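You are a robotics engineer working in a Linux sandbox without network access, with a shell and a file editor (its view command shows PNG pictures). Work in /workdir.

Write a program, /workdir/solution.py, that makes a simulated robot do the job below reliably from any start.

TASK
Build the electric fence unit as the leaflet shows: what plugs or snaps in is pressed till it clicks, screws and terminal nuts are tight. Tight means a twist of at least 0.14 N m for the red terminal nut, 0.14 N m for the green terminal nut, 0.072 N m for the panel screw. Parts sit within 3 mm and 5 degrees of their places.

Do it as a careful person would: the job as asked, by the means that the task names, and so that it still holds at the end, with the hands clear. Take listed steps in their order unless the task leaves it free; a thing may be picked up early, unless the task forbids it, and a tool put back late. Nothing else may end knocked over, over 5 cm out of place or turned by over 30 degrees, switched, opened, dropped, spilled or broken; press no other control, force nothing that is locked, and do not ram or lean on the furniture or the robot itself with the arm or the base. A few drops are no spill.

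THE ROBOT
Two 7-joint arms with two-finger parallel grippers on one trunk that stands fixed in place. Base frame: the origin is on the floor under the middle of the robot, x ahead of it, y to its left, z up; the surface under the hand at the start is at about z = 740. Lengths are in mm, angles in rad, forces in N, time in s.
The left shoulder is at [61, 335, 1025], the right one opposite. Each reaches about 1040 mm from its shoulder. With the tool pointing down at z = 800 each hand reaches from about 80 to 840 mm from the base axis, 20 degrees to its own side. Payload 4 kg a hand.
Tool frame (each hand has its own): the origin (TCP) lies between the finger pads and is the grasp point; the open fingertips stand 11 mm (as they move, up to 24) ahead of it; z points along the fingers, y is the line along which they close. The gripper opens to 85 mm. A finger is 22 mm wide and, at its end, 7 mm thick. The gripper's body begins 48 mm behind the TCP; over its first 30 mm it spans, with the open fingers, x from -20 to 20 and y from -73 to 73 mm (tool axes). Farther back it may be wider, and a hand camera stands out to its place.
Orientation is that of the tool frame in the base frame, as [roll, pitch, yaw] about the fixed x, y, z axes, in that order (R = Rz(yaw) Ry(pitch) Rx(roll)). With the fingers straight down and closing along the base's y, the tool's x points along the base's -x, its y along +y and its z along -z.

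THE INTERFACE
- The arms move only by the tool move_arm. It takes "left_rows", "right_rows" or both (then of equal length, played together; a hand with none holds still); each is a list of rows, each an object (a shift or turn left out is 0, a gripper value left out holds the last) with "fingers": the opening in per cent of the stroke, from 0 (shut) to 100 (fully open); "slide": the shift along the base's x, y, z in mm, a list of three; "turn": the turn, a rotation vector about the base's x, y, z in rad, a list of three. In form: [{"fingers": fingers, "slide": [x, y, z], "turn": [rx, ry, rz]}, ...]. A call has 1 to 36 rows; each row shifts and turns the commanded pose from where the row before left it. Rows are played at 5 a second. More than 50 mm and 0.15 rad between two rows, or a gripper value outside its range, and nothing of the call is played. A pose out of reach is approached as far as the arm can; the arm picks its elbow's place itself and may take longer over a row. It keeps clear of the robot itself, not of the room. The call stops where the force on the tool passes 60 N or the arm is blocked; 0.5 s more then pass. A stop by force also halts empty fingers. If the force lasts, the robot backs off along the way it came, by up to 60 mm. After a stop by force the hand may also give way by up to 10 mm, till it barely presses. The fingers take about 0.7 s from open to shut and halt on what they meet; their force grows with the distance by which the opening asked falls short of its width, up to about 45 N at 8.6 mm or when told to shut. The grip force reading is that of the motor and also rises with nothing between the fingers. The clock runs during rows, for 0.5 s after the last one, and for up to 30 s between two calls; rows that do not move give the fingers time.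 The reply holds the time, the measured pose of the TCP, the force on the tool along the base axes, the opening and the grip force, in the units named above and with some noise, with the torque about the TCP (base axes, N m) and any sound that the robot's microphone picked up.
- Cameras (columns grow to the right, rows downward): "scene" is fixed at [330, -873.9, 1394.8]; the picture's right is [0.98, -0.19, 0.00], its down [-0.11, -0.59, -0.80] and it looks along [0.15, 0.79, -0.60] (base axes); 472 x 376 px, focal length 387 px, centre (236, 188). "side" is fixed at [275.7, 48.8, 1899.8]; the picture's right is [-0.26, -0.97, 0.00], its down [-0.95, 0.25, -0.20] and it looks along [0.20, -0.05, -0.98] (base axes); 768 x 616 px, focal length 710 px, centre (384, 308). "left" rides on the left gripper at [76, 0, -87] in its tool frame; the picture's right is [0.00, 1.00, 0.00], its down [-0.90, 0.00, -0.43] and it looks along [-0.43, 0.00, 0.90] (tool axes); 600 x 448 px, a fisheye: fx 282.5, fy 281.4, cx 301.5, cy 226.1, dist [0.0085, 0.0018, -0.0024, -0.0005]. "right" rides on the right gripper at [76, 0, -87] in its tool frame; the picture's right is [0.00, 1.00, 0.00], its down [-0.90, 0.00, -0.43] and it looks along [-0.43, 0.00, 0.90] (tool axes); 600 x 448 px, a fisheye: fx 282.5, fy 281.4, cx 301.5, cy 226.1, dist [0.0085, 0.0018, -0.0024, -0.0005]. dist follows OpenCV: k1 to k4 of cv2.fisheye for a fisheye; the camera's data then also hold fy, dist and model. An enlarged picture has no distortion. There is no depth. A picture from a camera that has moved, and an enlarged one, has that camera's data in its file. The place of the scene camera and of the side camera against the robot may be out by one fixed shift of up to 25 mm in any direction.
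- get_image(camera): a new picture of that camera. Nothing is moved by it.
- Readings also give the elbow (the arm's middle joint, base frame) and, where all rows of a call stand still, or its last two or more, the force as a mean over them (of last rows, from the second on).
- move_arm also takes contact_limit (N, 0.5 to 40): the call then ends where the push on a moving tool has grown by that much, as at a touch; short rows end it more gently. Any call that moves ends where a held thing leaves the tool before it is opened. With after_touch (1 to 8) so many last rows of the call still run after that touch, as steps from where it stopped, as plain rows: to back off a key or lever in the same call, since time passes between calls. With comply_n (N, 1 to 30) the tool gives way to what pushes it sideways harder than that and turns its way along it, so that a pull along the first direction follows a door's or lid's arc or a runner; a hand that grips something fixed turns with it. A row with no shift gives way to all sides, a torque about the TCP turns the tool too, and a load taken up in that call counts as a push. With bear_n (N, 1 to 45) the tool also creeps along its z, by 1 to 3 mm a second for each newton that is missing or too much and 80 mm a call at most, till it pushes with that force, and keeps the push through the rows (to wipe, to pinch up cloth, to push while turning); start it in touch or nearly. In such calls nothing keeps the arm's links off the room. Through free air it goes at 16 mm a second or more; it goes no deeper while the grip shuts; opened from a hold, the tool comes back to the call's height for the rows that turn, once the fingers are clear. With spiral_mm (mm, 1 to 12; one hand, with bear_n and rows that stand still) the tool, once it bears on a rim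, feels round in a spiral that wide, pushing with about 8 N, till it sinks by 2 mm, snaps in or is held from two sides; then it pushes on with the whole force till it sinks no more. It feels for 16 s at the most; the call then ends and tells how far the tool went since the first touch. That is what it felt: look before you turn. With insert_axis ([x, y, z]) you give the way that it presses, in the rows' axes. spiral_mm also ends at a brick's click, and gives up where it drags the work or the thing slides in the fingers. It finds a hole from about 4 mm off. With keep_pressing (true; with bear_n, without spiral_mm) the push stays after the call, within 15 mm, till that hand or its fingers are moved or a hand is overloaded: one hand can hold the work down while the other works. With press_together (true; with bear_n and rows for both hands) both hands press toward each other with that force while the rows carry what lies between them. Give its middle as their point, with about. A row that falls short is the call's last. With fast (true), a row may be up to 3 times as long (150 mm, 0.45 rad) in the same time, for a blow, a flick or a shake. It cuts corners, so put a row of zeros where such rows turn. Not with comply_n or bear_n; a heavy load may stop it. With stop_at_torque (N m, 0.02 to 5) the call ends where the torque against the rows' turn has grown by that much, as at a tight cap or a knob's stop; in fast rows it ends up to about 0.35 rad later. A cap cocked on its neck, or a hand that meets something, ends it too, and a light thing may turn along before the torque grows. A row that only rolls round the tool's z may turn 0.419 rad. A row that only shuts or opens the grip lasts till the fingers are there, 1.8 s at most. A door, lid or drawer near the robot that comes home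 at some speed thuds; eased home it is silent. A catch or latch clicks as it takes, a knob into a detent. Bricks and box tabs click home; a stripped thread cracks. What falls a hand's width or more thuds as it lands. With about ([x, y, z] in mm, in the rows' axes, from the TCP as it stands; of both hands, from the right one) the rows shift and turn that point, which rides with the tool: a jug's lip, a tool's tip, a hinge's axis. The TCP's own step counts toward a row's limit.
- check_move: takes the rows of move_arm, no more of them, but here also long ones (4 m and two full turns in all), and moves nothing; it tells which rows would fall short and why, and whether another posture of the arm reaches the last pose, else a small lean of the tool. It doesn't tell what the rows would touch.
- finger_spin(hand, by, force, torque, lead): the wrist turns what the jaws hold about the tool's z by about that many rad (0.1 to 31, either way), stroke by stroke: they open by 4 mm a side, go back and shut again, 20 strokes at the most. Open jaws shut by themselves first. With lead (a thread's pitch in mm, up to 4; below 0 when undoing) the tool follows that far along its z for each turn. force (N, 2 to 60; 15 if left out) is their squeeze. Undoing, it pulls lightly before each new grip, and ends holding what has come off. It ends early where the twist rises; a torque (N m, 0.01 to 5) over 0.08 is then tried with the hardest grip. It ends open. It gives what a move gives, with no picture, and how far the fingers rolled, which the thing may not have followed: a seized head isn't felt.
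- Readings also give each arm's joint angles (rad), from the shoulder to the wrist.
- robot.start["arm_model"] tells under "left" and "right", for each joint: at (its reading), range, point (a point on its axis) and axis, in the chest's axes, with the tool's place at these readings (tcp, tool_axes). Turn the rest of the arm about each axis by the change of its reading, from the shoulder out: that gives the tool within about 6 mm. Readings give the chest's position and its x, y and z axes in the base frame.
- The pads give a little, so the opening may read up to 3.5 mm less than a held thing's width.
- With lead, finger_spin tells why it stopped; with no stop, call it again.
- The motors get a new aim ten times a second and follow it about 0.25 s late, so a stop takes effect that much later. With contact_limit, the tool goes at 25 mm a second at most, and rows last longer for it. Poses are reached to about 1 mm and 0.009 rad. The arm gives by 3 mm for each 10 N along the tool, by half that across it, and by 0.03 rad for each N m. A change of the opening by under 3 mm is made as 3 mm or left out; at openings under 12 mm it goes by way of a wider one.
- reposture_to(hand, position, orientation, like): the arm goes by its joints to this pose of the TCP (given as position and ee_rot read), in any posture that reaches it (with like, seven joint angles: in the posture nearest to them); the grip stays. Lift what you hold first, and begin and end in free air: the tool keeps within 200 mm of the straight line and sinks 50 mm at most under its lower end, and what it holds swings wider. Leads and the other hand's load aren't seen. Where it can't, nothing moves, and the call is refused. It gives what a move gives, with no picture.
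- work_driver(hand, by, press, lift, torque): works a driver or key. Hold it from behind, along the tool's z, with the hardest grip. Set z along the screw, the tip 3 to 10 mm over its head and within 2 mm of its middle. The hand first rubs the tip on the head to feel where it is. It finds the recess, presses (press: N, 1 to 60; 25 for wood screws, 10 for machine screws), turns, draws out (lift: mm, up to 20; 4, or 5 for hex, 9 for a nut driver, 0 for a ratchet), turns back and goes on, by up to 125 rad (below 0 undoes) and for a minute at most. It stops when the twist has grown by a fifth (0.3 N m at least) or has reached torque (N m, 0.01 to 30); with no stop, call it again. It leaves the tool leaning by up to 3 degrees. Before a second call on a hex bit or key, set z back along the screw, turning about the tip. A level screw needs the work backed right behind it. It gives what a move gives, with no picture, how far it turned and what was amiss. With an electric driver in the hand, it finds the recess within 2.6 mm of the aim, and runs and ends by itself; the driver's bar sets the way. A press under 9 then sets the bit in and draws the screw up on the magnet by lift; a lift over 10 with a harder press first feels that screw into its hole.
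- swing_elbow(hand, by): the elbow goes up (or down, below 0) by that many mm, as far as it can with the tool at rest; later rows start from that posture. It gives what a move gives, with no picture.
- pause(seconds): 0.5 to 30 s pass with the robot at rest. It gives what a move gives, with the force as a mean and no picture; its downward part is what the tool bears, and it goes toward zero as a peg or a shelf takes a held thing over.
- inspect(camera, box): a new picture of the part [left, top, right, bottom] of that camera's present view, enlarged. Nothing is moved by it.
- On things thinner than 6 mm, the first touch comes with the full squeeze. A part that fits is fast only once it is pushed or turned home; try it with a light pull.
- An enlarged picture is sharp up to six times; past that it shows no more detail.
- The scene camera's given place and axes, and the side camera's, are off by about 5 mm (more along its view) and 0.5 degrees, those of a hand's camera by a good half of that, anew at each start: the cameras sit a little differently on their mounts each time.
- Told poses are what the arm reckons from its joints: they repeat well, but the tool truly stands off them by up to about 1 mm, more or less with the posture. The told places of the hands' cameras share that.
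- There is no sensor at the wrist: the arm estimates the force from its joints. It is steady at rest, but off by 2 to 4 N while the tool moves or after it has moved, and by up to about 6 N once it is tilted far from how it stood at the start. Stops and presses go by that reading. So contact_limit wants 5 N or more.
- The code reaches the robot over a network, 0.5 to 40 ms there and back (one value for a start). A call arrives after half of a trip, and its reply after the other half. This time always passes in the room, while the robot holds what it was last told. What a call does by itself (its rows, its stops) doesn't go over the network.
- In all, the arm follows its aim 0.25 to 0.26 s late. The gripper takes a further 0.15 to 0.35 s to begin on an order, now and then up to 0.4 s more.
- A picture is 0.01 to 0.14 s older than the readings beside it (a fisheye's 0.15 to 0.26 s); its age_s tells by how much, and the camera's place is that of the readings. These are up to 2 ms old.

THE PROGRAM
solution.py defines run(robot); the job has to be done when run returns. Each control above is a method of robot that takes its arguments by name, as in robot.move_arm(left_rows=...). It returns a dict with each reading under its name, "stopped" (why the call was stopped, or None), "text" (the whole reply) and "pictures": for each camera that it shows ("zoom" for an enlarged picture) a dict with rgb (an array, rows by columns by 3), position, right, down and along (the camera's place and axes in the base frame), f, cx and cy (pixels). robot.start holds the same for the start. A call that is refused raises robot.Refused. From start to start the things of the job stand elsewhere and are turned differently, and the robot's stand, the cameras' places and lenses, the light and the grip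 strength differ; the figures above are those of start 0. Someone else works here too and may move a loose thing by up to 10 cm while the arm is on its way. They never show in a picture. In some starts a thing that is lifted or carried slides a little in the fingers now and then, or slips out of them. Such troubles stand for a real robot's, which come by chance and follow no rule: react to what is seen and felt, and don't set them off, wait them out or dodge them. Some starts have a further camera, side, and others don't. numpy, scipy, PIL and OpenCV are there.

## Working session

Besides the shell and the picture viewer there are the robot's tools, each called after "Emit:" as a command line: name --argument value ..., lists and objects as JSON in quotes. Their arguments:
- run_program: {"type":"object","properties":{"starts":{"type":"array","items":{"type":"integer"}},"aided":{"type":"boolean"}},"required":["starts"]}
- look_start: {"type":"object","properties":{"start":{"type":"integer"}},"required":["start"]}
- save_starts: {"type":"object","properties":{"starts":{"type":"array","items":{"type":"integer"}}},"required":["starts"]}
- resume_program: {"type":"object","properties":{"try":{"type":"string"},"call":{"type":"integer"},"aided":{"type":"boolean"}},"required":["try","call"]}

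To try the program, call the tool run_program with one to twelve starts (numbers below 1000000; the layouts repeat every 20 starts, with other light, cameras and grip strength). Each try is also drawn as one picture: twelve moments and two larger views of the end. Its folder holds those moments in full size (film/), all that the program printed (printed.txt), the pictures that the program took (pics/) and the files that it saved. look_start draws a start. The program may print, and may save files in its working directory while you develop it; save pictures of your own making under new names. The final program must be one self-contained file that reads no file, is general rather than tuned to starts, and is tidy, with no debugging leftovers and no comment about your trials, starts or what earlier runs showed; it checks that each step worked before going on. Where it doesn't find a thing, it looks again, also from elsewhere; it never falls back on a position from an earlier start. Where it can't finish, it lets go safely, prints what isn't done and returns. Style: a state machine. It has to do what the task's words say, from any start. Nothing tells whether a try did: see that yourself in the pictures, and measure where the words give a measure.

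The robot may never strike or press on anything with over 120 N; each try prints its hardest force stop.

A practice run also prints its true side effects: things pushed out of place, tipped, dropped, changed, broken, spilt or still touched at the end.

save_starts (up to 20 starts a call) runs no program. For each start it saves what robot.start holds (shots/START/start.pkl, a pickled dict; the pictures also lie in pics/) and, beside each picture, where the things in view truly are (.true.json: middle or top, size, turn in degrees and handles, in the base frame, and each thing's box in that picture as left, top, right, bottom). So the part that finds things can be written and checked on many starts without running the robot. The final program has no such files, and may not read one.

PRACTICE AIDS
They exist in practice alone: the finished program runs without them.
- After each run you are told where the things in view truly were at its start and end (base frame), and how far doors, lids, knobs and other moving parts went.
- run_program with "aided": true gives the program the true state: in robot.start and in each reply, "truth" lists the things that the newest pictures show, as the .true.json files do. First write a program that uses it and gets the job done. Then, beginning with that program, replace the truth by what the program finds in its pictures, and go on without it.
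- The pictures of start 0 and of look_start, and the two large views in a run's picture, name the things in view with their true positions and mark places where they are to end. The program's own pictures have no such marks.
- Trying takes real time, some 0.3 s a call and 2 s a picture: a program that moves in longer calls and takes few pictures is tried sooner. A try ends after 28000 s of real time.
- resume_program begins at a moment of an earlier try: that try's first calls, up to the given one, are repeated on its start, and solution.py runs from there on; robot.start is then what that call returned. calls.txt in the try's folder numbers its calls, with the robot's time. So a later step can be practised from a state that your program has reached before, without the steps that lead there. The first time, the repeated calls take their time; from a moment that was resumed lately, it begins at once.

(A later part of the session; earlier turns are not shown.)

Emit:
run_program --starts '[20,23,30]'

```text
start 20: the program ran to its end; ended at 1856 s after 749 calls; force stops 0; side effects: none; picture: runs/024_start20/film.png
truly, at the start (base frame, mm): battery pack middle [439.0, 191.0, 767.0], turned 95.0 degrees; pulse capacitor middle [723.0, 8.0, 764.0], turned 47.0 degrees; pulse transformer middle [665.0, -491.0, 766.0], turned -16.0 degrees; round siren middle [413.0, -490.0, 758.0], turned -80.0 degrees; control board middle [418.0, 337.0, 756.0], turned 69.0 degrees; fence unit panel middle [648.0, 346.0, 766.0], turned -47.0 degrees; plug-in relay middle [474.0, -225.0, 754.0], turned -34.0 degrees; red fuse middle [415.0, -275.0, 759.0], turned -90.0 degrees; yellow fuse middle [415.0, -315.0, 759.0], turned -90.0 degrees; panel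 screw middle [594.0, -470.0, 748.0], turned -163.0 degrees; panel screw middle [513.0, -205.0, 748.0], turned 155.0 degrees; rocker switch middle [619.0, -423.0, 752.0], turned 12.0 degrees; rocker switch middle [606.0, -369.0, 752.0], turned -163.0 degrees; rocker switch middle [462.0, -178.0, 752.0], turned -90.0 degrees; rocker switch middle [462.0, -418.0, 752.0], turned 128.0 degrees; voltage display middle [364.0, -282.0, 750.0], turned 102.0 degrees
truly, at the end (base frame, mm): battery pack middle [631.0, 18.0, 777.0], turned 90.0 degrees; pulse capacitor middle [630.0, -55.0, 774.0], turned 90.0 degrees; pulse transformer middle [630.0, -123.0, 776.0], turned -91.0 degrees; round siren middle [550.0, -119.0, 768.0], turned -16.0 degrees; control board middle [549.0, -15.0, 784.0], turned -90.0 degrees; fence unit panel middle [590.0, -50.0, 834.0], turned -90.0 degrees; plug-in relay middle [549.0, 19.0, 786.0], turned 89.0 degrees; red fuse middle [549.0, -37.0, 782.0], turned -89.0 degrees; yellow fuse middle [549.0, -58.0, 782.0], turned -90.0 degrees; panel screw middle [589.0, -158.0, 823.0], turned -161.0 degrees; panel screw middle [590.0, 58.0, 823.0], turned 69.0 degrees; rocker switch middle [539.0, 42.0, 826.0], turned 90.0 degrees; rocker switch middle [538.0, -18.0, 826.0], turned -90.0 degrees; rocker switch middle [539.0, 12.0, 826.0], turned 90.0 degrees; rocker switch middle [538.0, -48.0, 826.0], turned 90.0 degrees; voltage display middle [643.0, 11.0, 826.0], turned 90.0 degrees
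calibrate: the left camera's views of the housing differ by 2.4 mm
calibrate: the left camera's views of the housing differ by 2.5 mm
The fence unit is built.

start 23: the program ran to its end; ended at 507 s after 354 calls; force stops 0; side effects: none; picture: runs/024_start23/film.png
truly, at the start (base frame, mm): battery pack middle [501.0, 140.0, 767.0], turned -17.0 degrees; pulse capacitor middle [674.0, 20.0, 764.0], turned -65.0 degrees; pulse transformer middle [607.0, -468.0, 766.0], turned -161.0 degrees; round siren middle [507.0, -450.0, 758.0], turned 102.0 degrees; control board middle [409.0, 237.0, 756.0], turned -91.0 degrees; fence unit panel middle [606.0, 318.0, 766.0], turned 16.0 degrees; plug-in relay middle [422.0, -286.0, 754.0], turned 10.0 degrees; red fuse middle [365.0, -275.0, 759.0], turned -90.0 degrees; yellow fuse middle [365.0, -315.0, 759.0], turned -90.0 degrees; panel screw middle [484.0, -394.0, 748.0], turned 28.0 degrees; panel screw middle [302.0, -217.0, 748.0], turned -46.0 degrees; rocker switch middle [706.0, -76.0, 752.0], turned -4.0 degrees; rocker switch middle [458.0, -508.0, 752.0], turned -46.0 degrees; rocker switch middle [326.0, -80.0, 752.0], turned 171.0 degrees; rocker switch middle [504.0, -358.0, 752.0], turned -10.0 degrees; voltage display middle [548.0, -291.0, 750.0], turned 60.0 degrees
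truly, at the end (base frame, mm): battery pack middle [579.0, 20.0, 777.0], turned -90.0 degrees; pulse capacitor middle [581.0, -54.0, 774.0], turned -90.0 degrees; pulse transformer middle [581.0, -121.0, 776.0], turned -90.0 degrees; round siren middle [501.0, -116.0, 768.0], turned 147.0 degrees; control board middle [499.0, -14.0, 784.0], turned -90.0 degrees; fence unit panel middle [606.0, 318.0, 766.0], turned 16.0 degrees; plug-in relay middle [414.0, -281.0, 751.0], turned 2.0 degrees; red fuse middle [365.0, -275.0, 759.0], turned -90.0 degrees; yellow fuse middle [365.0, -315.0, 759.0], turned -90.0 degrees; panel screw middle [484.0, -394.0, 748.0], turned 28.0 degrees; rocker switch middle [706.0, -76.0, 752.0], turned -4.0 degrees; rocker switch middle [458.0, -508.0, 752.0], turned -46.0 degrees; rocker switch middle [326.0, -80.0, 752.0], turned 171.0 degrees; rocker switch middle [504.0, -358.0, 752.0], turned -10.0 degrees; voltage display middle [548.0, -291.0, 750.0], turned 60.0 degrees; pulse lamp middle [606.0, -327.0, 752.0], turned 156.0 degrees
approach: the relay is no longer where it was
insert: the relay does not go into its seat
carry: the hand was stopped over the relay's seat: stopped in row 23 (right hand): the force on the tool changed by as much as was asked; the commanded pose now lies on the row's line, as far along as the tool got
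carry: the hand was stopped over the relay's seat: stopped in row 8 (right hand): the force on the tool changed by as much as was asked; the commanded pose now lies on the row's line, as far along as the tool got
carry: the hand was stopped over the relay's seat: stopped in row 7 (right hand): the force on the tool changed by as much as was asked; the commanded pose now lies on the row's line, as far along as the tool got
carry: the hand was stopped over the relay's seat: stopped in row 8 (right hand): the force on the tool changed by as much as was asked; the commanded pose now lies on the row's line, as far along as the tool got
Not fitted: relay, red fuse, yellow fuse, panel, screw, screw, red rocker, black rocker, black rocker, black rocker, knob, lamp, display, red nut, green nut.

start 30: the program ran to its end; ended at 1404 s after 604 calls; force stops 0; side effects: none; picture: runs/024_start30/film.png
truly, at the start (base frame, mm): battery pack middle [620.0, 174.0, 767.0], turned 135.0 degrees; pulse capacitor middle [693.0, -520.0, 764.0], turned -13.0 degrees; pulse transformer middle [778.0, -308.0, 766.0], turned -93.0 degrees; round siren middle [607.0, -498.0, 758.0], turned 85.0 degrees; control board middle [574.0, 331.0, 756.0], turned -35.0 degrees; fence unit panel middle [822.0, 341.0, 766.0], turned 112.0 degrees; plug-in relay middle [536.0, 122.0, 754.0], turned 4.0 degrees; red fuse middle [515.0, -275.0, 759.0], turned -90.0 degrees; yellow fuse middle [515.0, -315.0, 759.0], turned -90.0 degrees; panel screw middle [470.0, -176.0, 748.0], turned -27.0 degrees; panel screw middle [626.0, -344.0, 748.0], turned -162.0 degrees; rocker switch middle [764.0, -225.0, 752.0], turned 37.0 degrees; rocker switch middle [759.0, -388.0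, 752.0], turned 12.0 degrees; rocker switch middle [842.0, -457.0, 752.0], turned -11.0 degrees; rocker switch middle [699.0, -430.0, 752.0], turned -28.0 degrees; voltage display middle [685.0, -324.0, 750.0], turned 107.0 degrees
truly, at the end (base frame, mm): battery pack middle [730.0, 17.0, 777.0], turned 90.0 degrees; pulse capacitor middle [729.0, -55.0, 774.0], turned 90.0 degrees; pulse transformer middle [730.0, -122.0, 776.0], turned -90.0 degrees; round siren middle [650.0, -119.0, 768.0], turned 90.0 degrees; control board middle [651.0, -15.0, 784.0], turned -90.0 degrees; fence unit panel middle [691.0, -50.0, 834.0], turned -90.0 degrees; plug-in relay middle [650.0, 19.0, 786.0], turned -90.0 degrees; red fuse middle [650.0, -37.0, 782.0], turned -90.0 degrees; yellow fuse middle [651.0, -58.0, 782.0], turned -90.0 degrees; panel screw middle [690.0, 58.0, 823.0], turned -53.0 degrees; panel screw middle [694.0, 62.0, 832.0], turned -23.0 degrees; rocker switch middle [764.0, -225.0, 752.0], turned 37.0 degrees; rocker switch middle [759.0, -388.0, 752.0], turned 12.0 degrees; rocker switch middle [842.0, -457.0, 752.0], turned -11.0 degrees; rocker switch middle [699.0, -430.0, 752.0], turned -28.0 degrees; voltage display middle [685.0, -324.0, 750.0], turned 107.0 degrees
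tighten: the screw does not get tight
tighten: the fingers do not reach the panel beside the screw
No screw is to be seen.
Not fitted: screw, screw, red rocker, black rocker, black rocker, black rocker, knob, lamp, display, red nut, green nut.
```

```bash
cd /workdir; wc -l src/* | tail -12; grep -v '^      ~' runs/024_start20/log.txt | grep -v 'stock' | grep -Ev '== (sight|prepare|approach|take|carry|align|insert|release|verify)' | cut -c1-170 | sed 's/^[0-9]* *//; s/  */ /g' | head -150
```

```text
   11 src/s00_head.py
  164 src/s10_geometry.py
  137 src/s20_models.py
   81 src/s25_kit.py
  258 src/s30_view.py
  234 src/s40_arm.py
  199 src/s50_find.py
  157 src/s60_bench.py
  143 src/s70_plan.py
  415 src/s80_job.py
 1799 total
== locate transformer
housing (array([586.91, -52.45, 740.67]), -0.17817332460330734) 0.6820652173913043
== calibrate transformer
calibrated [590.14 -49.93 740.12] -0.09129360713951734 [ 81.03 -1.88 -87.61] 0.27
calibrated [590.19 -49.86 740.02] -0.044827195299319306 [ 76.12 1.06 -87.98] 2.37
SETBACK the left camera's views of the housing differ by 2.4 mm
== recover transformer
== locate transformer
housing (array([590.08, -49.88, 741.31]), -0.37848890704245913) 0.6920980926430518
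== calibrate transformer
calibrated [590.32 -49.82 740.13] -0.06480391500821721 [ 81.08 -1.85 -87.48] 0.37
calibrated [590.24 -49.86 740.04] -0.0244862753866965 [ 76.33 0.95 -88.05] 2.47
SETBACK the left camera's views of the housing differ by 2.5 mm
== recover transformer
== locate transformer
housing (array([590.02, -49.68, 741.33]), -0.38583292718540924) 0.667574931880109
== calibrate transformer
calibrated [590.29 -49.89 740.1 ] -0.042491903283890346 [ 80.89 -2.05 -87.48] 0.2
calibrated [590.37 -49.93 739.91] 0.13637160917084584 [ 76.24 -0.01 -88.31] 0.5
== survey transformer
== choose transformer [real 346]
sight [ 0.27 0.39 -0.1 ] -0.2 0.92
holds 132 244 93
plan right direct cost 2.8 grasp 0.5 50 lean [-0.07 0.02 0. ] [-0. 0. 0.]
hover [-0.57 -0.5 0.7 ] 0.0 0.89
in hand [0.63 0.05 0.09] size cue 0.43 turn [ 0.03 -0.05 -0.07] 0.94
parent [-3.04 -0.16 0.25] 0.03 0.74
touch 14.8 False
pressed -0.7 0 [ 1.75 -1.14 -0.68]
parent [ 2.38 -0.36 0.14] -0.07 0.68
verify transformer [ 0.43 -0.71 0.19] [-0.17 -0.36 -0.4 ] 0.81
== choose capacitor [real 454]
sight [ 0.28 -0.41 0.77] -0.1 0.95
holds 12 134 10
plan right direct cost 5.8 grasp 2.9 30 lean [ 4.16 -4.22 0. ] [ 6. -0.01 0. ]
hover [0.54 0.34 0.11] 0.1 0.89
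in hand [-0.08 -0.19 -0.48] size cue 0.46 turn [ 0.12 -0.08 -0.2 ] 0.99
parent [-0.17 0.11 0.17] -0.14 0.79
touch -0.3 True
pressed -0.3 0 [-0.02 0.32 -0.34]
parent [ 0.19 -1. -0.46] -0.23 0.82
verify capacitor [-0.16 1.23 1. ] [0.53 0.05 0.06] 0.98
== choose battery [real 527]
sight [ 0.27 0.31 -0.45] -0.0 0.83
holds 394 148 148
plan left direct cost 0.7 grasp 0.0 38 lean [0.03 0.22 0. ] [ 0. -0. 0.]
hover [-0.25 -0.58 0.27] 0.1 0.87
in hand [0.24 0.36 0.19] size cue 0.39 turn [ 0.06 -0.16 -0.29] 0.89
parent [-0.07 -0.13 0.05] -0.03 0.77
touch 14.4 False
pressed -1.6 0 [ 1.31 3.11 -1.56]
parent [0.8 0.57 0.26] -0.15 0.79
verify battery [ 0.06 2.03 -0.55] [-0.4 0.04 0.07] 0.98
== choose board [real 596]
sight [-0.13 0.17 -0.25] -0.0 0.53
holds 140 140 80
plan left direct cost 0.4 grasp 0.0 28 lean [0.02 0.12 0. ] [ 0. -0. 0.]
hover [ 0.18 0.19 -0.23] 0.0 0.46
in hand [-0.24 0.2 0.12] size cue 0.36 turn [-0. -0.02 0.05] 0.88
parent [-0.34 0.04 -0.28] -0.16 0.88
touch -0.7 True
pressed -0.8 0 [ 0.27 -0.07 -0.85]
parent [-0.16 -0.03 -0.33] -0.14 0.83
verify board [ 0.41 -0.01 -0.53] [ 0.07 0.06 -0.06] 0.84
== choose siren [real 632]
sight [-0.03 0.04 0.22] -0.0 0.85
holds 117 162 81
plan right direct cost 4.2 grasp 1.6 41.8 lean [-0.03 0.13 0. ] [-0. 0. 0.]
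hover [-0.25 0.52 -0.4 ] -0.0 0.81
in hand [-0.33 0.17 -0.49] size cue 0.52 turn [-0.3 0.63 0. ] 0.93
parent [ 0.18 0.57 -0.07] -0.14 0.83
touch 5.9 False
pressed -7.2 0 [-0.34 -0.58 -7.22]
parent [-0.53 -0.21 -0.29] 0.01 0.79
verify siren [ 0.42 -0.53 -0.62] [ 0.03 -0.16 0. ] 0.95
== choose relay [real 694]
sight [ 0.17 -0.11 0.22] -0.3 0.81
== orient relay
blade 16.1
holds 236 60 60
plan right direct cost 0.4 grasp 0.0 22 lean [ 0.03 -0.05 0. ] [-0. -0. 0.]
hover [ 0.04 -0.32 -0.24] -0.2 0.84
in hand [-0.2 -0.28 -0.49] size cue 0.94 turn [0.22 0.41 0.11] 0.99
parent [ 0.8 -0.23 -0.54] -0.19 0.93
touch 6.5 False
pressed 0.2 1 [-0.83 1.11 0.19]
parent [-0.07 0.25 -0.59] 0.25 0.75
verify relay [-0.11 0.3 0. ] [ 0.13 0.2 -0.79] 0.96
== choose red fuse [real 757]
sight [ 0.87 0.03 -0.14] 2.4 0.86
holds 100 56 56
plan right direct cost 1.6 grasp 1.2 19 lean [-0.1 -0.02 0. ] [-0. -0. 0.]
in hand [ 0.33 -1.27 -1.66] size cue 1.08 turn [ 0.28 0.01 -0.56] 0.93
parent [-0.21 0.13 -0.65] 0.2 0.92
touch 6.2 False
pressed -0.5 1 [-0.63 1. -0.5 ]
parent [-0.71 0.92 -0.89] -0.02 0.88
verify red fuse [0.16 0.17 0. ] [-0.17 0.03 0.67] 0.98
== choose yellow fuse [real 868]
sight [0.12 0.25 0.47] -1.3 0.91
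holds 98 56 50
plan right direct cost 0.4 grasp 0.0 19 lean [0.34 0.07 0. ] [-0. 0. 0.]
hover [-0.08 0.15 -0.37] 0.5 0.94
in hand [-0.51 -1.64 -2.32] size cue 1.12 turn [1.08 0.29 0.07] 0.98
parent [ 0.03 -0.45 -0.57] -0.06 0.92
touch 6.4 False
pressed -0.5 1 [-1.13 -0.29 -0.48]
parent [-0.08 -0.64 -0.74] -0.0 0.87
verify yellow fuse [-0.58 0.19 0. ] [-0.17 -0.15 -0.55] 0.95
== choose panel [real 968]
sight [ 0.54 -0.3 1.09] 0.0 0.93
holds 60 96 42
plan left direct cost 0.9 grasp 0.0 16 lean [-0.25 0.41 0. ] [ 0. -0. 0.]
hover [-0.08 0.25 -0.11] -0.1 0.73
in hand [ 0.38 0.2 -0.36] size cue 0.12 turn [-0.01 0.19 -0.34] 0.89
touch 0.4 False
pressed 0.3 0 [ 0.44 -0.28 0.3 ]
verify panel [ 0.09 -0.41 0.46] [ 0.05 0.1 -0.37] 0.95
== choose screw [real 1027]
sight [ 0.5 -0.58 0.12] 0.0 0.73
holds 45 34 27
plan right direct cost 0.7 grasp 0.0 9 lean [-0. 0.01 0. ] [-0.03 -0. 0. ]
in hand [1.17 0.42 0.64] size cue 2.27 turn [0.16 1.04 0. ] 0.97
parent [ 0.52 -0.28 0.31] -0.33 0.89
touch 0.4 True
pressed 0.4 0 [-0.68 0.24 0.4 ]
== tighten screw
parent [-0.47 -0.28 -0.01] -0.31 0.87
panel felt 1.6
spin 0.8 15.359 15.4 over lowest 1.0
spin 0.33 15.882 31.2 over lowest -0.2
spin 0.02 6.109 37.4 over lowest -0.5
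spin 0.02 0.035 37.4 over lowest -0.3
parent [ 0.14 -0.11 0.66] -0.29 0.84
verify screw [-0.76 0.17 0. ] [ 0. -0.01 -0. ] 0.91
== choose screw [real 1558]
sight [ 1.01 -0.37 0.14] 0.0 0.81
holds 31 31 17
plan right direct cost 0.3 grasp 0.0 9 lean [ 0.01 -0. 0. ] [-0. 0. 0.]
hover [ 0.12 -0.27 -0.05] 0.0 0.8
in hand [1.29 0.12 0.83] size cue 2.27 turn [ 0.67 0.63 -0. ] 0.96
parent [-0.14 0.06 0.17] -0.33 0.83
touch 0.5 True
pressed 0.5 0 [0.84 0.19 0.53]
== tighten screw
parent [-0.1 -0.09 -0.01] -0.39 0.86
panel felt 1.7
spin 0.8 15.882 15.9 over lowest 1.2
spin 0.4 15.708 31.6 over lowest -0.1
spin 0.02 6.301 37.9 over lowest -0.4
```

```bash
cd /workdir; wc -l src/*; ls runs | tail -8
```

```text
   11 src/s00_head.py
  164 src/s10_geometry.py
  137 src/s20_models.py
   81 src/s25_kit.py
  258 src/s30_view.py
  234 src/s40_arm.py
  199 src/s50_find.py
  157 src/s60_bench.py
  143 src/s70_plan.py
  415 src/s80_job.py
 1799 total
021_start28
021_start29
021_start30
022_start20
023_start0
024_start20
024_start23
024_start30
```

```bash
cd /workdir; cat src/s80_job.py
```

```text
# ----------------------------------------------------------------------------
# The job: a state machine. Each state is a method that returns the next one.
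# ----------------------------------------------------------------------------

LOOKOUTS = ((600, 0), (600, 170), (600, -170), (480, 80), (720, 80))
CALIBRATION_VIEWS = ((290, 0.0, 0.0), (290, 1.3, 0.0), (270, -1.3, -0.1), (250, -2.7, -0.3))
SURVEY_GRID = ((-140, 60), (30, 60), (190, 60), (190, 240), (30, 240), (-140, 240), (-140, 430), (30, 430), (190, 430))
SURVEY_SHIFTS = ((0, 0), (-50, 80), (20, -50))
TRIES_A_STEP = 6


class Job:
    def __init__(self, robot):
        self.robot = robot
        self.right, self.left = self.hands = Hand(robot, "right"), Hand(robot, "left")
        self.hand = self.left
        self.bench = Bench()
        self.relief = self.bench.relief()
        self.todo = list(STEPS)
        self.setbacks = 0
        self.part = self.plan = self.step = self.offset = self.held = self.home = None
        self.surveys = self.alignments = 0
        self.failed_grasps = []

    def run(self, state=None):
        state = state or self.locate
        while state is not None:
            try:
                #D note('==', state.__name__, self.todo[0].kind.name if self.todo else '', job=self)
                state = state()
            except (Setback, self.robot.Refused) as setback:
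                print(f"{state.__name__}: {setback}")
                #D note('SETBACK', setback)
                self.setbacks += 1
                state = self.recover if self.setbacks < TRIES_A_STEP else self.stop

    # Moves that the states share

    def park(self):
        place = (300, 540 * self.hand.side, TABLE + 320)
        self.hand.fly(tool_pose(place, self.hand.bearing(place) + math.pi), self.relief, STROKE)

    def use(self, hand):
        """Makes this the working hand, with the other one out of its way."""
        if hand is not self.hand:
            self.park()
            self.hand = hand
        return hand

    def nearest_hand(self, point):
        """The hand that has a point better within its reach; the working one where they are about equal."""
        return min(self.hands, key=lambda hand: np.linalg.norm(point - hand.shoulder) - 60 * (hand is self.hand))

    def view_housing(self, distance, twist=0.0, lean=0.0):
        hand, housing = self.hand, self.bench.housing
        hand.fly(hand.viewpoint(carry(housing, RIM * UP), distance, twist, (0, lean, 0)), self.relief, STROKE)
        return hand.look(carry(housing, rectangle(200, 270, RIM)))

    def find_parent(self, step, load=()):
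        """Measures anew where a step's parent is, as the unit has some play in its fixture. Gives the views."""
        bench, parent = self.bench, step.parent
        T = bench.pose_of(parent)
        blockers = [*load, *((model, at) for model, at in bench.unit() if model is not parent.model)]
        views = [self.hand.look(None, blockers), self.hand.look_at(step.kind.model, T @ step.seat, 25, blockers)]
        useful = views[:1] if parent is HOUSING else views
        T, _ = search_pose(useful, parent.model, T, (5, 5, 0, 0.02))
        T, share = fit_pose(useful, parent.model, T, (2, 2, 0.5, 0.002, 0.002, 0.01), 1.5)
        #D note('  parent', (T - bench.pose_of(parent))[:3, 3], round(yaw_of(T) / DEG, 2), round(share, 2)); keep(self, 'parent', views, [(parent.model, T)])
        if share < 0.25:
            raise Setback(f"the {parent.name} is not seen where it should be")
        bench.housing = flat_pose(*(T @ inverse(bench.seat_of(parent)))[:2, 3], TABLE, yaw_of(T))
        return T, views

    def proud(self):
        """How far the held part still is over where it is to be let go."""
        return self.hand.position[2] - self.home[2, 3]

    # Getting to know the table

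    def locate(self):
        """Finds the housing."""
        hand, views = self.use(self.right), []
        for place in LOOKOUTS:
            hand.fly(hand.viewpoint(np.array([*place, TABLE]), 450, 0, (0, -0.2, 0)), self.relief, STROKE)
            views.append(hand.look())
            if len(views) > 1:
                T, share = find_white_box(views, EMPTY_HOUSING, (170, 240), RIM)
                #D note('housing', None if T is None else (T[:3, 3], yaw_of(T) / DEG), share); keep(self, 'locate', views, [] if T is None else [(EMPTY_HOUSING, T)])
                if share > 0.45:
                    self.bench.housing = flat_pose(*T[:2, 3], TABLE, yaw_of(T))
                    self.relief = self.bench.relief()
                    return self.calibrate
        print("The housing is not to be seen.")
        return self.stop

    def calibrate(self):
        """Measures, on the housing, how each camera sits on its hand."""
        for hand in self.hands:
            self.use(hand)
            views = [self.view_housing(distance, twist * hand.side, lean) for distance, twist, lean in CALIBRATION_VIEWS]
            housing, mount, error = calibrate(views, self.bench.housing)
            #D note('calibrated', housing[:3, 3], yaw_of(housing) / DEG, mount[:3, 3], round(error, 2)); keep(self, 'calib', views, [(HOUSING.model, housing)])
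            if error > 2:
                raise Setback(f"the {hand.name} camera's views of the housing differ by {error:.1f} mm")
            self.bench.housing, hand.mount = housing, mount
        return self.survey

    def survey(self):
        """Looks over the table on both sides of the housing, and notes all that stands there."""
        shift = SURVEY_SHIFTS[self.surveys % len(SURVEY_SHIFTS)]
        self.surveys += 1
        views, wide_views = [], []
        for hand in sorted(self.hands, key=lambda hand: hand is not self.hand):
            self.use(hand)
            for x, y in np.add(SURVEY_GRID, shift):
                target = self.bench.housing[:3, 3] + (x, y * hand.side, 0)
                hand.fly(hand.viewpoint(target, 370), self.relief, STROKE)
                views.append(hand.look(box=CLEAR_VIEW))
                wide_views.append(hand.look())
        self.bench.take_stock(views, wide_views, [step.kind for step in self.todo])
        self.relief = self.bench.relief()
        #D keep(self, 'survey', views + wide_views, None)
        return self.choose

    # Taking a part

    def choose(self):
        """Picks the part for the next step."""
        if not self.todo:
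            return self.stop
        kind = self.todo[0].kind
        parts = [part for part in self.bench.loose if part.kind is kind]
        if not parts:
            if self.surveys >= len(SURVEY_SHIFTS):
                print(f"No {kind.name} is to be seen.")
                return self.stop
            return self.survey
        seat = carry(self.bench.pose_of(self.todo[0].parent), self.todo[0].seat[:3, 3])
        self.part = min(parts, key=lambda part: np.linalg.norm(part.pose[:3, 3] - seat))
        return self.sight

    def sight(self):
        """Looks at the part from above, to be sure of its place."""
        part, kind = self.part, self.part.kind
        middle = carry(part.pose, kind.model.middle)
        hand = self.use(self.nearest_hand(middle))
        hand.fly(hand.viewpoint(middle, 200 + 0.7 * kind.size.max()), self.relief, STROKE)
        view = hand.look_at(kind.model, part.pose, 20, self.bench.around(middle, part))
        T, score = examine([view], kind, part.pose)
        #D note('  sight', (T - part.pose)[:3, 3], round(wrap(yaw_of(T) - yaw_of(part.pose)) / DEG, 1), round(score, 2)); keep(self, 'sight', [view], [(kind.model, T)])
        if score < 0.3:
            raise Setback(f"the {kind.name} is no longer where it was")
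        part.pose = T
        return self.prepare if part.turn_known else self.orient

    def orient(self):
        """Looks under the relay from the side, to see which way its blade runs."""
        part, evidence, taken = self.part, 0.0, []
        hands = sorted(self.hands, key=lambda hand: hand is not self.hand)
        for hand, T in side_viewpoints(hands, self.bench.relief(part), carry(part.pose, 4 * UP)):
            if len(taken) == 3 or abs(evidence) > 6:
                break
            if any(np.linalg.norm(turn_between(T, other)) < 0.5 for other in taken):
                continue
            self.use(hand)
            if hand.can_follow(hand.path(hand.pose, T, hand.yaw, hand.winding(T))):
                hand.fly(T, self.relief, STROKE)
                view = hand.look_at(RELAY.model, part.pose, 8, self.bench.around(part.pose[:3, 3], part))
                found, _ = fit_pose([view], RELAY.model, part.pose, (1, 1, 1, 0, 0, 0.02), 2.0)
                evidence += blade_evidence(view, found)
                taken.append(T)
                #D note('  blade', round(evidence, 1)); keep(self, 'blade', [view], [(RELAY.model, found)])
        if evidence < 0:
            part.pose = part.pose @ flat_pose(0, 0, 0, math.pi / 2)
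        part.turn_known = True
        return self.prepare

    def prepare(self):
        """Chooses the hand and the grasp: to the seat at one go if it can be done, else to a better place first."""
        part, step, relief = self.part, self.todo[0], self.bench.relief(self.part)
        parent = self.bench.pose_of(step.parent)
        takes = holds(self.hands, part.kind, part.pose, relief, OPEN_TO_TAKE)
        seats = seat_holds(self.hands, step, parent, relief)
        direct = sorted(plans_between(takes, seats),
                        key=lambda plan: plan.cost + 0.5 * (plan.hand is not self.hand) + 2 * self.failed_grasps.count(plan.grasp))
        options = itertools.chain(((plan, step) for plan in direct[:8]),
                                  stopovers(self.bench, part.kind, relief, takes, seats))
        #D note('  holds', len(takes), len(seats), len(direct))
        for plan, step in options:
            hand = self.use(plan.hand)
            if hand.can_follow(plan.route()):
                self.plan, self.step = plan, step
                seat = step.seat if step.parent is None else parent @ step.seat
                self.offset = inverse(seat) @ plan.goal
                #D note('  plan', hand.name, 'direct' if step.parent else ('via', step.seat[:2, 3]), 'cost', round(plan.cost, 1), 'grasp', round(plan.grasp.cost, 1), plan.grasp.width, 'lean', yaw_and_lean(plan.start @ plan.grasp.tool)[1] / DEG, yaw_and_lean(plan.goal @ plan.grasp.tool)[1] / DEG)
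                return self.approach
            #D note('  cannot follow', hand.name, round(plan.cost, 1))
        raise Setback(f"no hand can take the {part.kind.name} to its seat")

    def approach(self):
        """Brings the open fingers over the part, looks once more, and lowers them round it."""
        hand, part, plan, kind = self.hand, self.part, self.plan, self.part.kind
        if kind is PANEL:
            T, share = fit_pose([self.view_housing(290, hand.twist(plan.goal @ plan.grasp.tool))], HOUSING.model,
                                self.bench.housing, (2, 2, 0.5, 0.002, 0.002, 0.01), 2.0)
            if share < 0.4:
                raise Setback("the housing is not seen where it should be")
            self.bench.housing = T
        tool = plan.start @ plan.grasp.tool
        top = carry(part.pose, kind.model.corners)[:, 2].max()
        hover = shifted(tool, (top + 30 + tip_length(plan.grasp.width) - tool[2, 3]) * UP)
        hand.fly(hover, self.relief, plan.grasp.width + OPEN_TO_TAKE)
        view = hand.look_at(kind.model, part.pose, 15, self.bench.around(part.pose[:3, 3], part))
        if view.open_to(carry(part.pose, kind.model.corners)).mean() > 0.5:
            T, score = examine([view], kind, plan.start, 3.0)
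            #D note('  hover', (T - plan.start)[:3, 3], round(wrap(yaw_of(T) - yaw_of(plan.start)) / DEG, 1), round(score, 2)); keep(self, 'hover', [view], [(kind.model, T)])
            if score < 0.25:
                raise Setback(f"the {kind.name} is no longer where it was")
            plan.start = flat_pose(*T[:2, 3], plan.start[2, 3], yaw_of(T))
            tool = plan.start @ plan.grasp.tool
        hand.trim(tool)
        if not hand.descend(tool, 6):
            self.failed_grasps.append(plan.grasp)
            raise Setback(f"the fingers met something beside the {kind.name}")
        return self.take

    def take(self):
        """Shuts the fingers on the part and lifts it."""
        hand, plan = self.hand, self.plan
        if not -3.5 < hand.grip(0) - plan.grasp.width < 2.5:
            self.failed_grasps.append(plan.grasp)
            raise Setback(f"the fingers shut to {hand.opening:.1f} mm on the {self.part.kind.name}")
        self.held = inverse(hand.pose) @ plan.start
        self.bench.loose.remove(self.part)
        self.relief = self.bench.relief()
        self.alignments = 0
        hand.rise(15, 8)
        return self.carry

    # Fitting it

    def seat_pose(self, parent=None):
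        """Where the held part is to be let go."""
        step = self.step
        if step.parent is None:
            return step.seat @ self.offset
        return (self.bench.pose_of(step.parent) if parent is None else parent) @ step.seat @ self.offset

    def carry(self):
        """Brings the part over its seat."""
        hand, step = self.hand, self.step
        hover = shifted(self.seat_pose() @ inverse(self.held), (step.hover - self.offset[2, 3]) * UP)
        hand.fly(hover, self.relief, load=carry(self.held, step.kind.model.edge_points(6.0)))
        if not hand.descend(hover):
            raise Setback(f"the hand was stopped over the {step.kind.name}'s seat: {hand.reply['stopped']}")
        return self.align

    def align(self):
        """Measures how the part sits in the fingers and where its seat is, and lines the two up."""
        hand, step, kind = self.hand, self.step, self.step.kind
        self.alignments += 1
        hand.go([], rest=1)
        T = hand.pose @ self.held
        view = hand.look() if kind is PANEL else hand.look_at(kind.model, T, 7)
        T, share = fit_in_hand(view, kind, view.tool @ self.held)
        #D keep(self, 'held', [view], [(kind.model, T)])
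        if share < 0.3:
            raise Setback(f"the {kind.name} is not seen in the fingers")
        self.held = inverse(view.tool) @ T
        parent = None
        if step.parent is not None and kind is not PANEL:
            parent, _ = self.find_parent(step, [(kind.model, T)])
        self.home = self.seat_pose(parent) @ inverse(self.held)
        hand.trim(self.home)
        return self.insert

    def insert(self):
        """Lowers the part till it touches, feels for its seat if need be, and presses it home."""
        hand, step = self.hand, self.step
        early = self.offset[2, 3]
        slides_in = early > 1 and not step.thread
        hand.clicks = 0
        untouched = hand.descend(shifted(self.home, (0 if slides_in else -3) * UP), step.entry - early + 7, 7)
        #D note('  touch', round(self.proud(), 1), untouched)
        if step.parent is None or (slides_in and untouched):
            return self.release
        force = 28 if step.snaps else 6 if step.thread else 10
        for spiral in (2.5, 5.0) if self.proud() < step.entry - early + 3 else ():
            if self.proud() > 3:
                hand.press(max(force, 10), spiral_mm=spiral)
            hand.press(force)
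            #D note('  pressed', round(self.proud(), 1), hand.clicks, hand.position - self.home[:3, 3])
            if step.snaps and not hand.clicks and self.proud() < 3:
                hand.press(force + 10)
            if hand.clicks if step.snaps else self.proud() < 2.5:
                if slides_in and self.proud() < -1:
                    hand.rise(-self.proud())
                return self.release
        hand.rise(max(step.hover - early - self.proud(), 5), 8)
        if self.alignments < 3:
            return self.align
        self.failed_grasps.append(self.plan.grasp)
        raise Setback(f"the {step.kind.name} does not go into its seat")

    def release(self):
        """Lets go and draws the fingers straight up."""
        hand, step = self.hand, self.step
        hand.grip(self.plan.grasp.width + OPEN_TO_LEAVE)
        self.held = None
        if step.parent is None:
            self.part.pose = self.seat_pose()
            self.bench.loose.append(self.part)
        else:
            self.bench.fitted.append((step.kind, self.bench.seat_of(step.parent) @ step.seat))
        self.relief = self.bench.relief()
        hand.rise(step.hover + 5, 12)
        return self.sight if step.parent is None else self.tighten if step.thread else self.verify

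    def tighten(self):
        """Runs a screw or a nut down its thread with the fingers, with the hand that can stand straightest over it."""
        step, grip, thread = self.step, self.step.kind.grips[0], self.step.thread
        tips = grip.point[2] - grip.depths[0]
        at_panel = step.seat[2, 3] + tips < PANEL_TOP + 3

        def tool_over(hand, parent):
            point = carry(parent @ step.seat, (0, 0, grip.point[2]))
            T = tool_pose(point + (tip_length(grip.width) - grip.depths[0]) * UP, hand.bearing(point) + math.pi)
            return hand.within_reach(T, point, (REACH[0], REACH[1] - 3))

        parent = self.bench.pose_of(step.parent)
        hand = self.use(min(self.hands, key=lambda hand: 0.02 * (hand is not self.hand)
                            + np.linalg.norm(yaw_and_lean(tool_over(hand, parent))[1])))
        hand.fly(shifted(tool_over(hand, parent), 45 * UP), self.relief, grip.width + OPEN_TO_TAKE)
        parent, _ = self.find_parent(step)
        tool = tool_over(hand, parent)
        hand.trim(tool)
        if at_panel:
            if hand.descend(shifted(tool, -3 * UP), 10, 6) or hand.position[2] > tool[2, 3] + 4:
                raise Setback(f"the fingers do not reach the panel beside the {step.kind.name}")
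            lowest = hand.position[2] + 0.8
            #D note('  panel felt', round(hand.position[2] - tool[2, 3], 1))
            hand.rise(4)
        else:
            lowest = tool[2, 3]
            if not hand.descend(shifted(tool, thread.length * UP), 6):
                raise Setback(f"the fingers met something beside the {step.kind.name}")
        hand.grip(0)
        hand.press(6)
        turned = 0.0
        for _ in range(9):
            lead = float(np.clip((hand.position[2] - lowest) / 3, 0.02, thread.pitch))
            reply = hand.spin(by=19, force=20, torque=thread.torque, lead=lead)
            turned += reply["fingers rolled"]
            #D note('  spin', round(lead, 2), reply['fingers rolled'], round(turned, 1), 'over lowest', round(hand.position[2] - lowest, 1))
            if "twist" in str(reply["stopped"]) and reply["fingers rolled"] < 0.15:
                break
        else:
            raise Setback(f"the {step.kind.name} does not get tight")
        hand.grip(grip.width + OPEN_TO_TAKE)
        hand.rise(45)
        hand.raise_elbow()
        return self.verify

    def verify(self):
        """Looks whether the part sits in its seat."""
        hand, step, kind = self.hand, self.step, self.step.kind
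        if kind is PANEL:
            seat = self.bench.pose_of(PANEL)
            view = self.view_housing(300)
        else:
            hand.fly(shifted(hand.pose, 15 * UP), self.relief)
            last = self.bench.fitted.pop()
            parent, (_, view) = self.find_parent(step)
            self.bench.fitted.append(last)
            seat = parent @ step.seat
            view = view.behind([(step.parent.model, parent)])
        spin = 0.05 if kind.symmetry else 0
        T, _ = search_pose([view], kind.model, seat, (4, 4, 0, spin))
        T, share = fit_pose([view], kind.model, T, (2, 2, 3 if kind.size.max() > 40 else 0.01, 0.01, 0.01, spin), 1.5)
        #D note('  verify', kind.name, (T - seat)[:3, 3], turn_between(seat, T) / DEG, round(share, 2)); keep(self, 'verify', [view], [(kind.model, T)])
        self.todo.pop(0)
        self.setbacks = self.surveys = 0
        self.failed_grasps = []
        return self.choose

    # When things go wrong

    def recover(self):
        """Gets the hand free and clear, and goes back to looking."""
        hand = self.hand
        if self.bench.housing is None or any(hand.mount is NOMINAL_MOUNT for hand in self.hands):
            return self.locate
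        hand.go([], rest=2)
        if self.held is not None and abs(hand.opening - self.plan.grasp.width) < 3.5:
            self.step, self.offset = Step(self.step.kind, None, (0, 0, 0), 0, 25), self.plan.start
            return self.carry
        self.held = None
        if self.plan is not None:
            hand.grip(max(hand.opening, self.plan.grasp.width + OPEN_TO_LEAVE))
        return self.survey

    def stop(self):
        """Takes the hands clear, and says what is not done."""
        try:
            self.park()
        except (Setback, self.robot.Refused) as setback:
            print(f"stop: {setback}")
        if self.todo:
            print("Not fitted: " + ", ".join(step.kind.name for step in self.todo) + ".")
        else:
            print("The fence unit is built.")


def run(robot):
    Job(robot).run()
```

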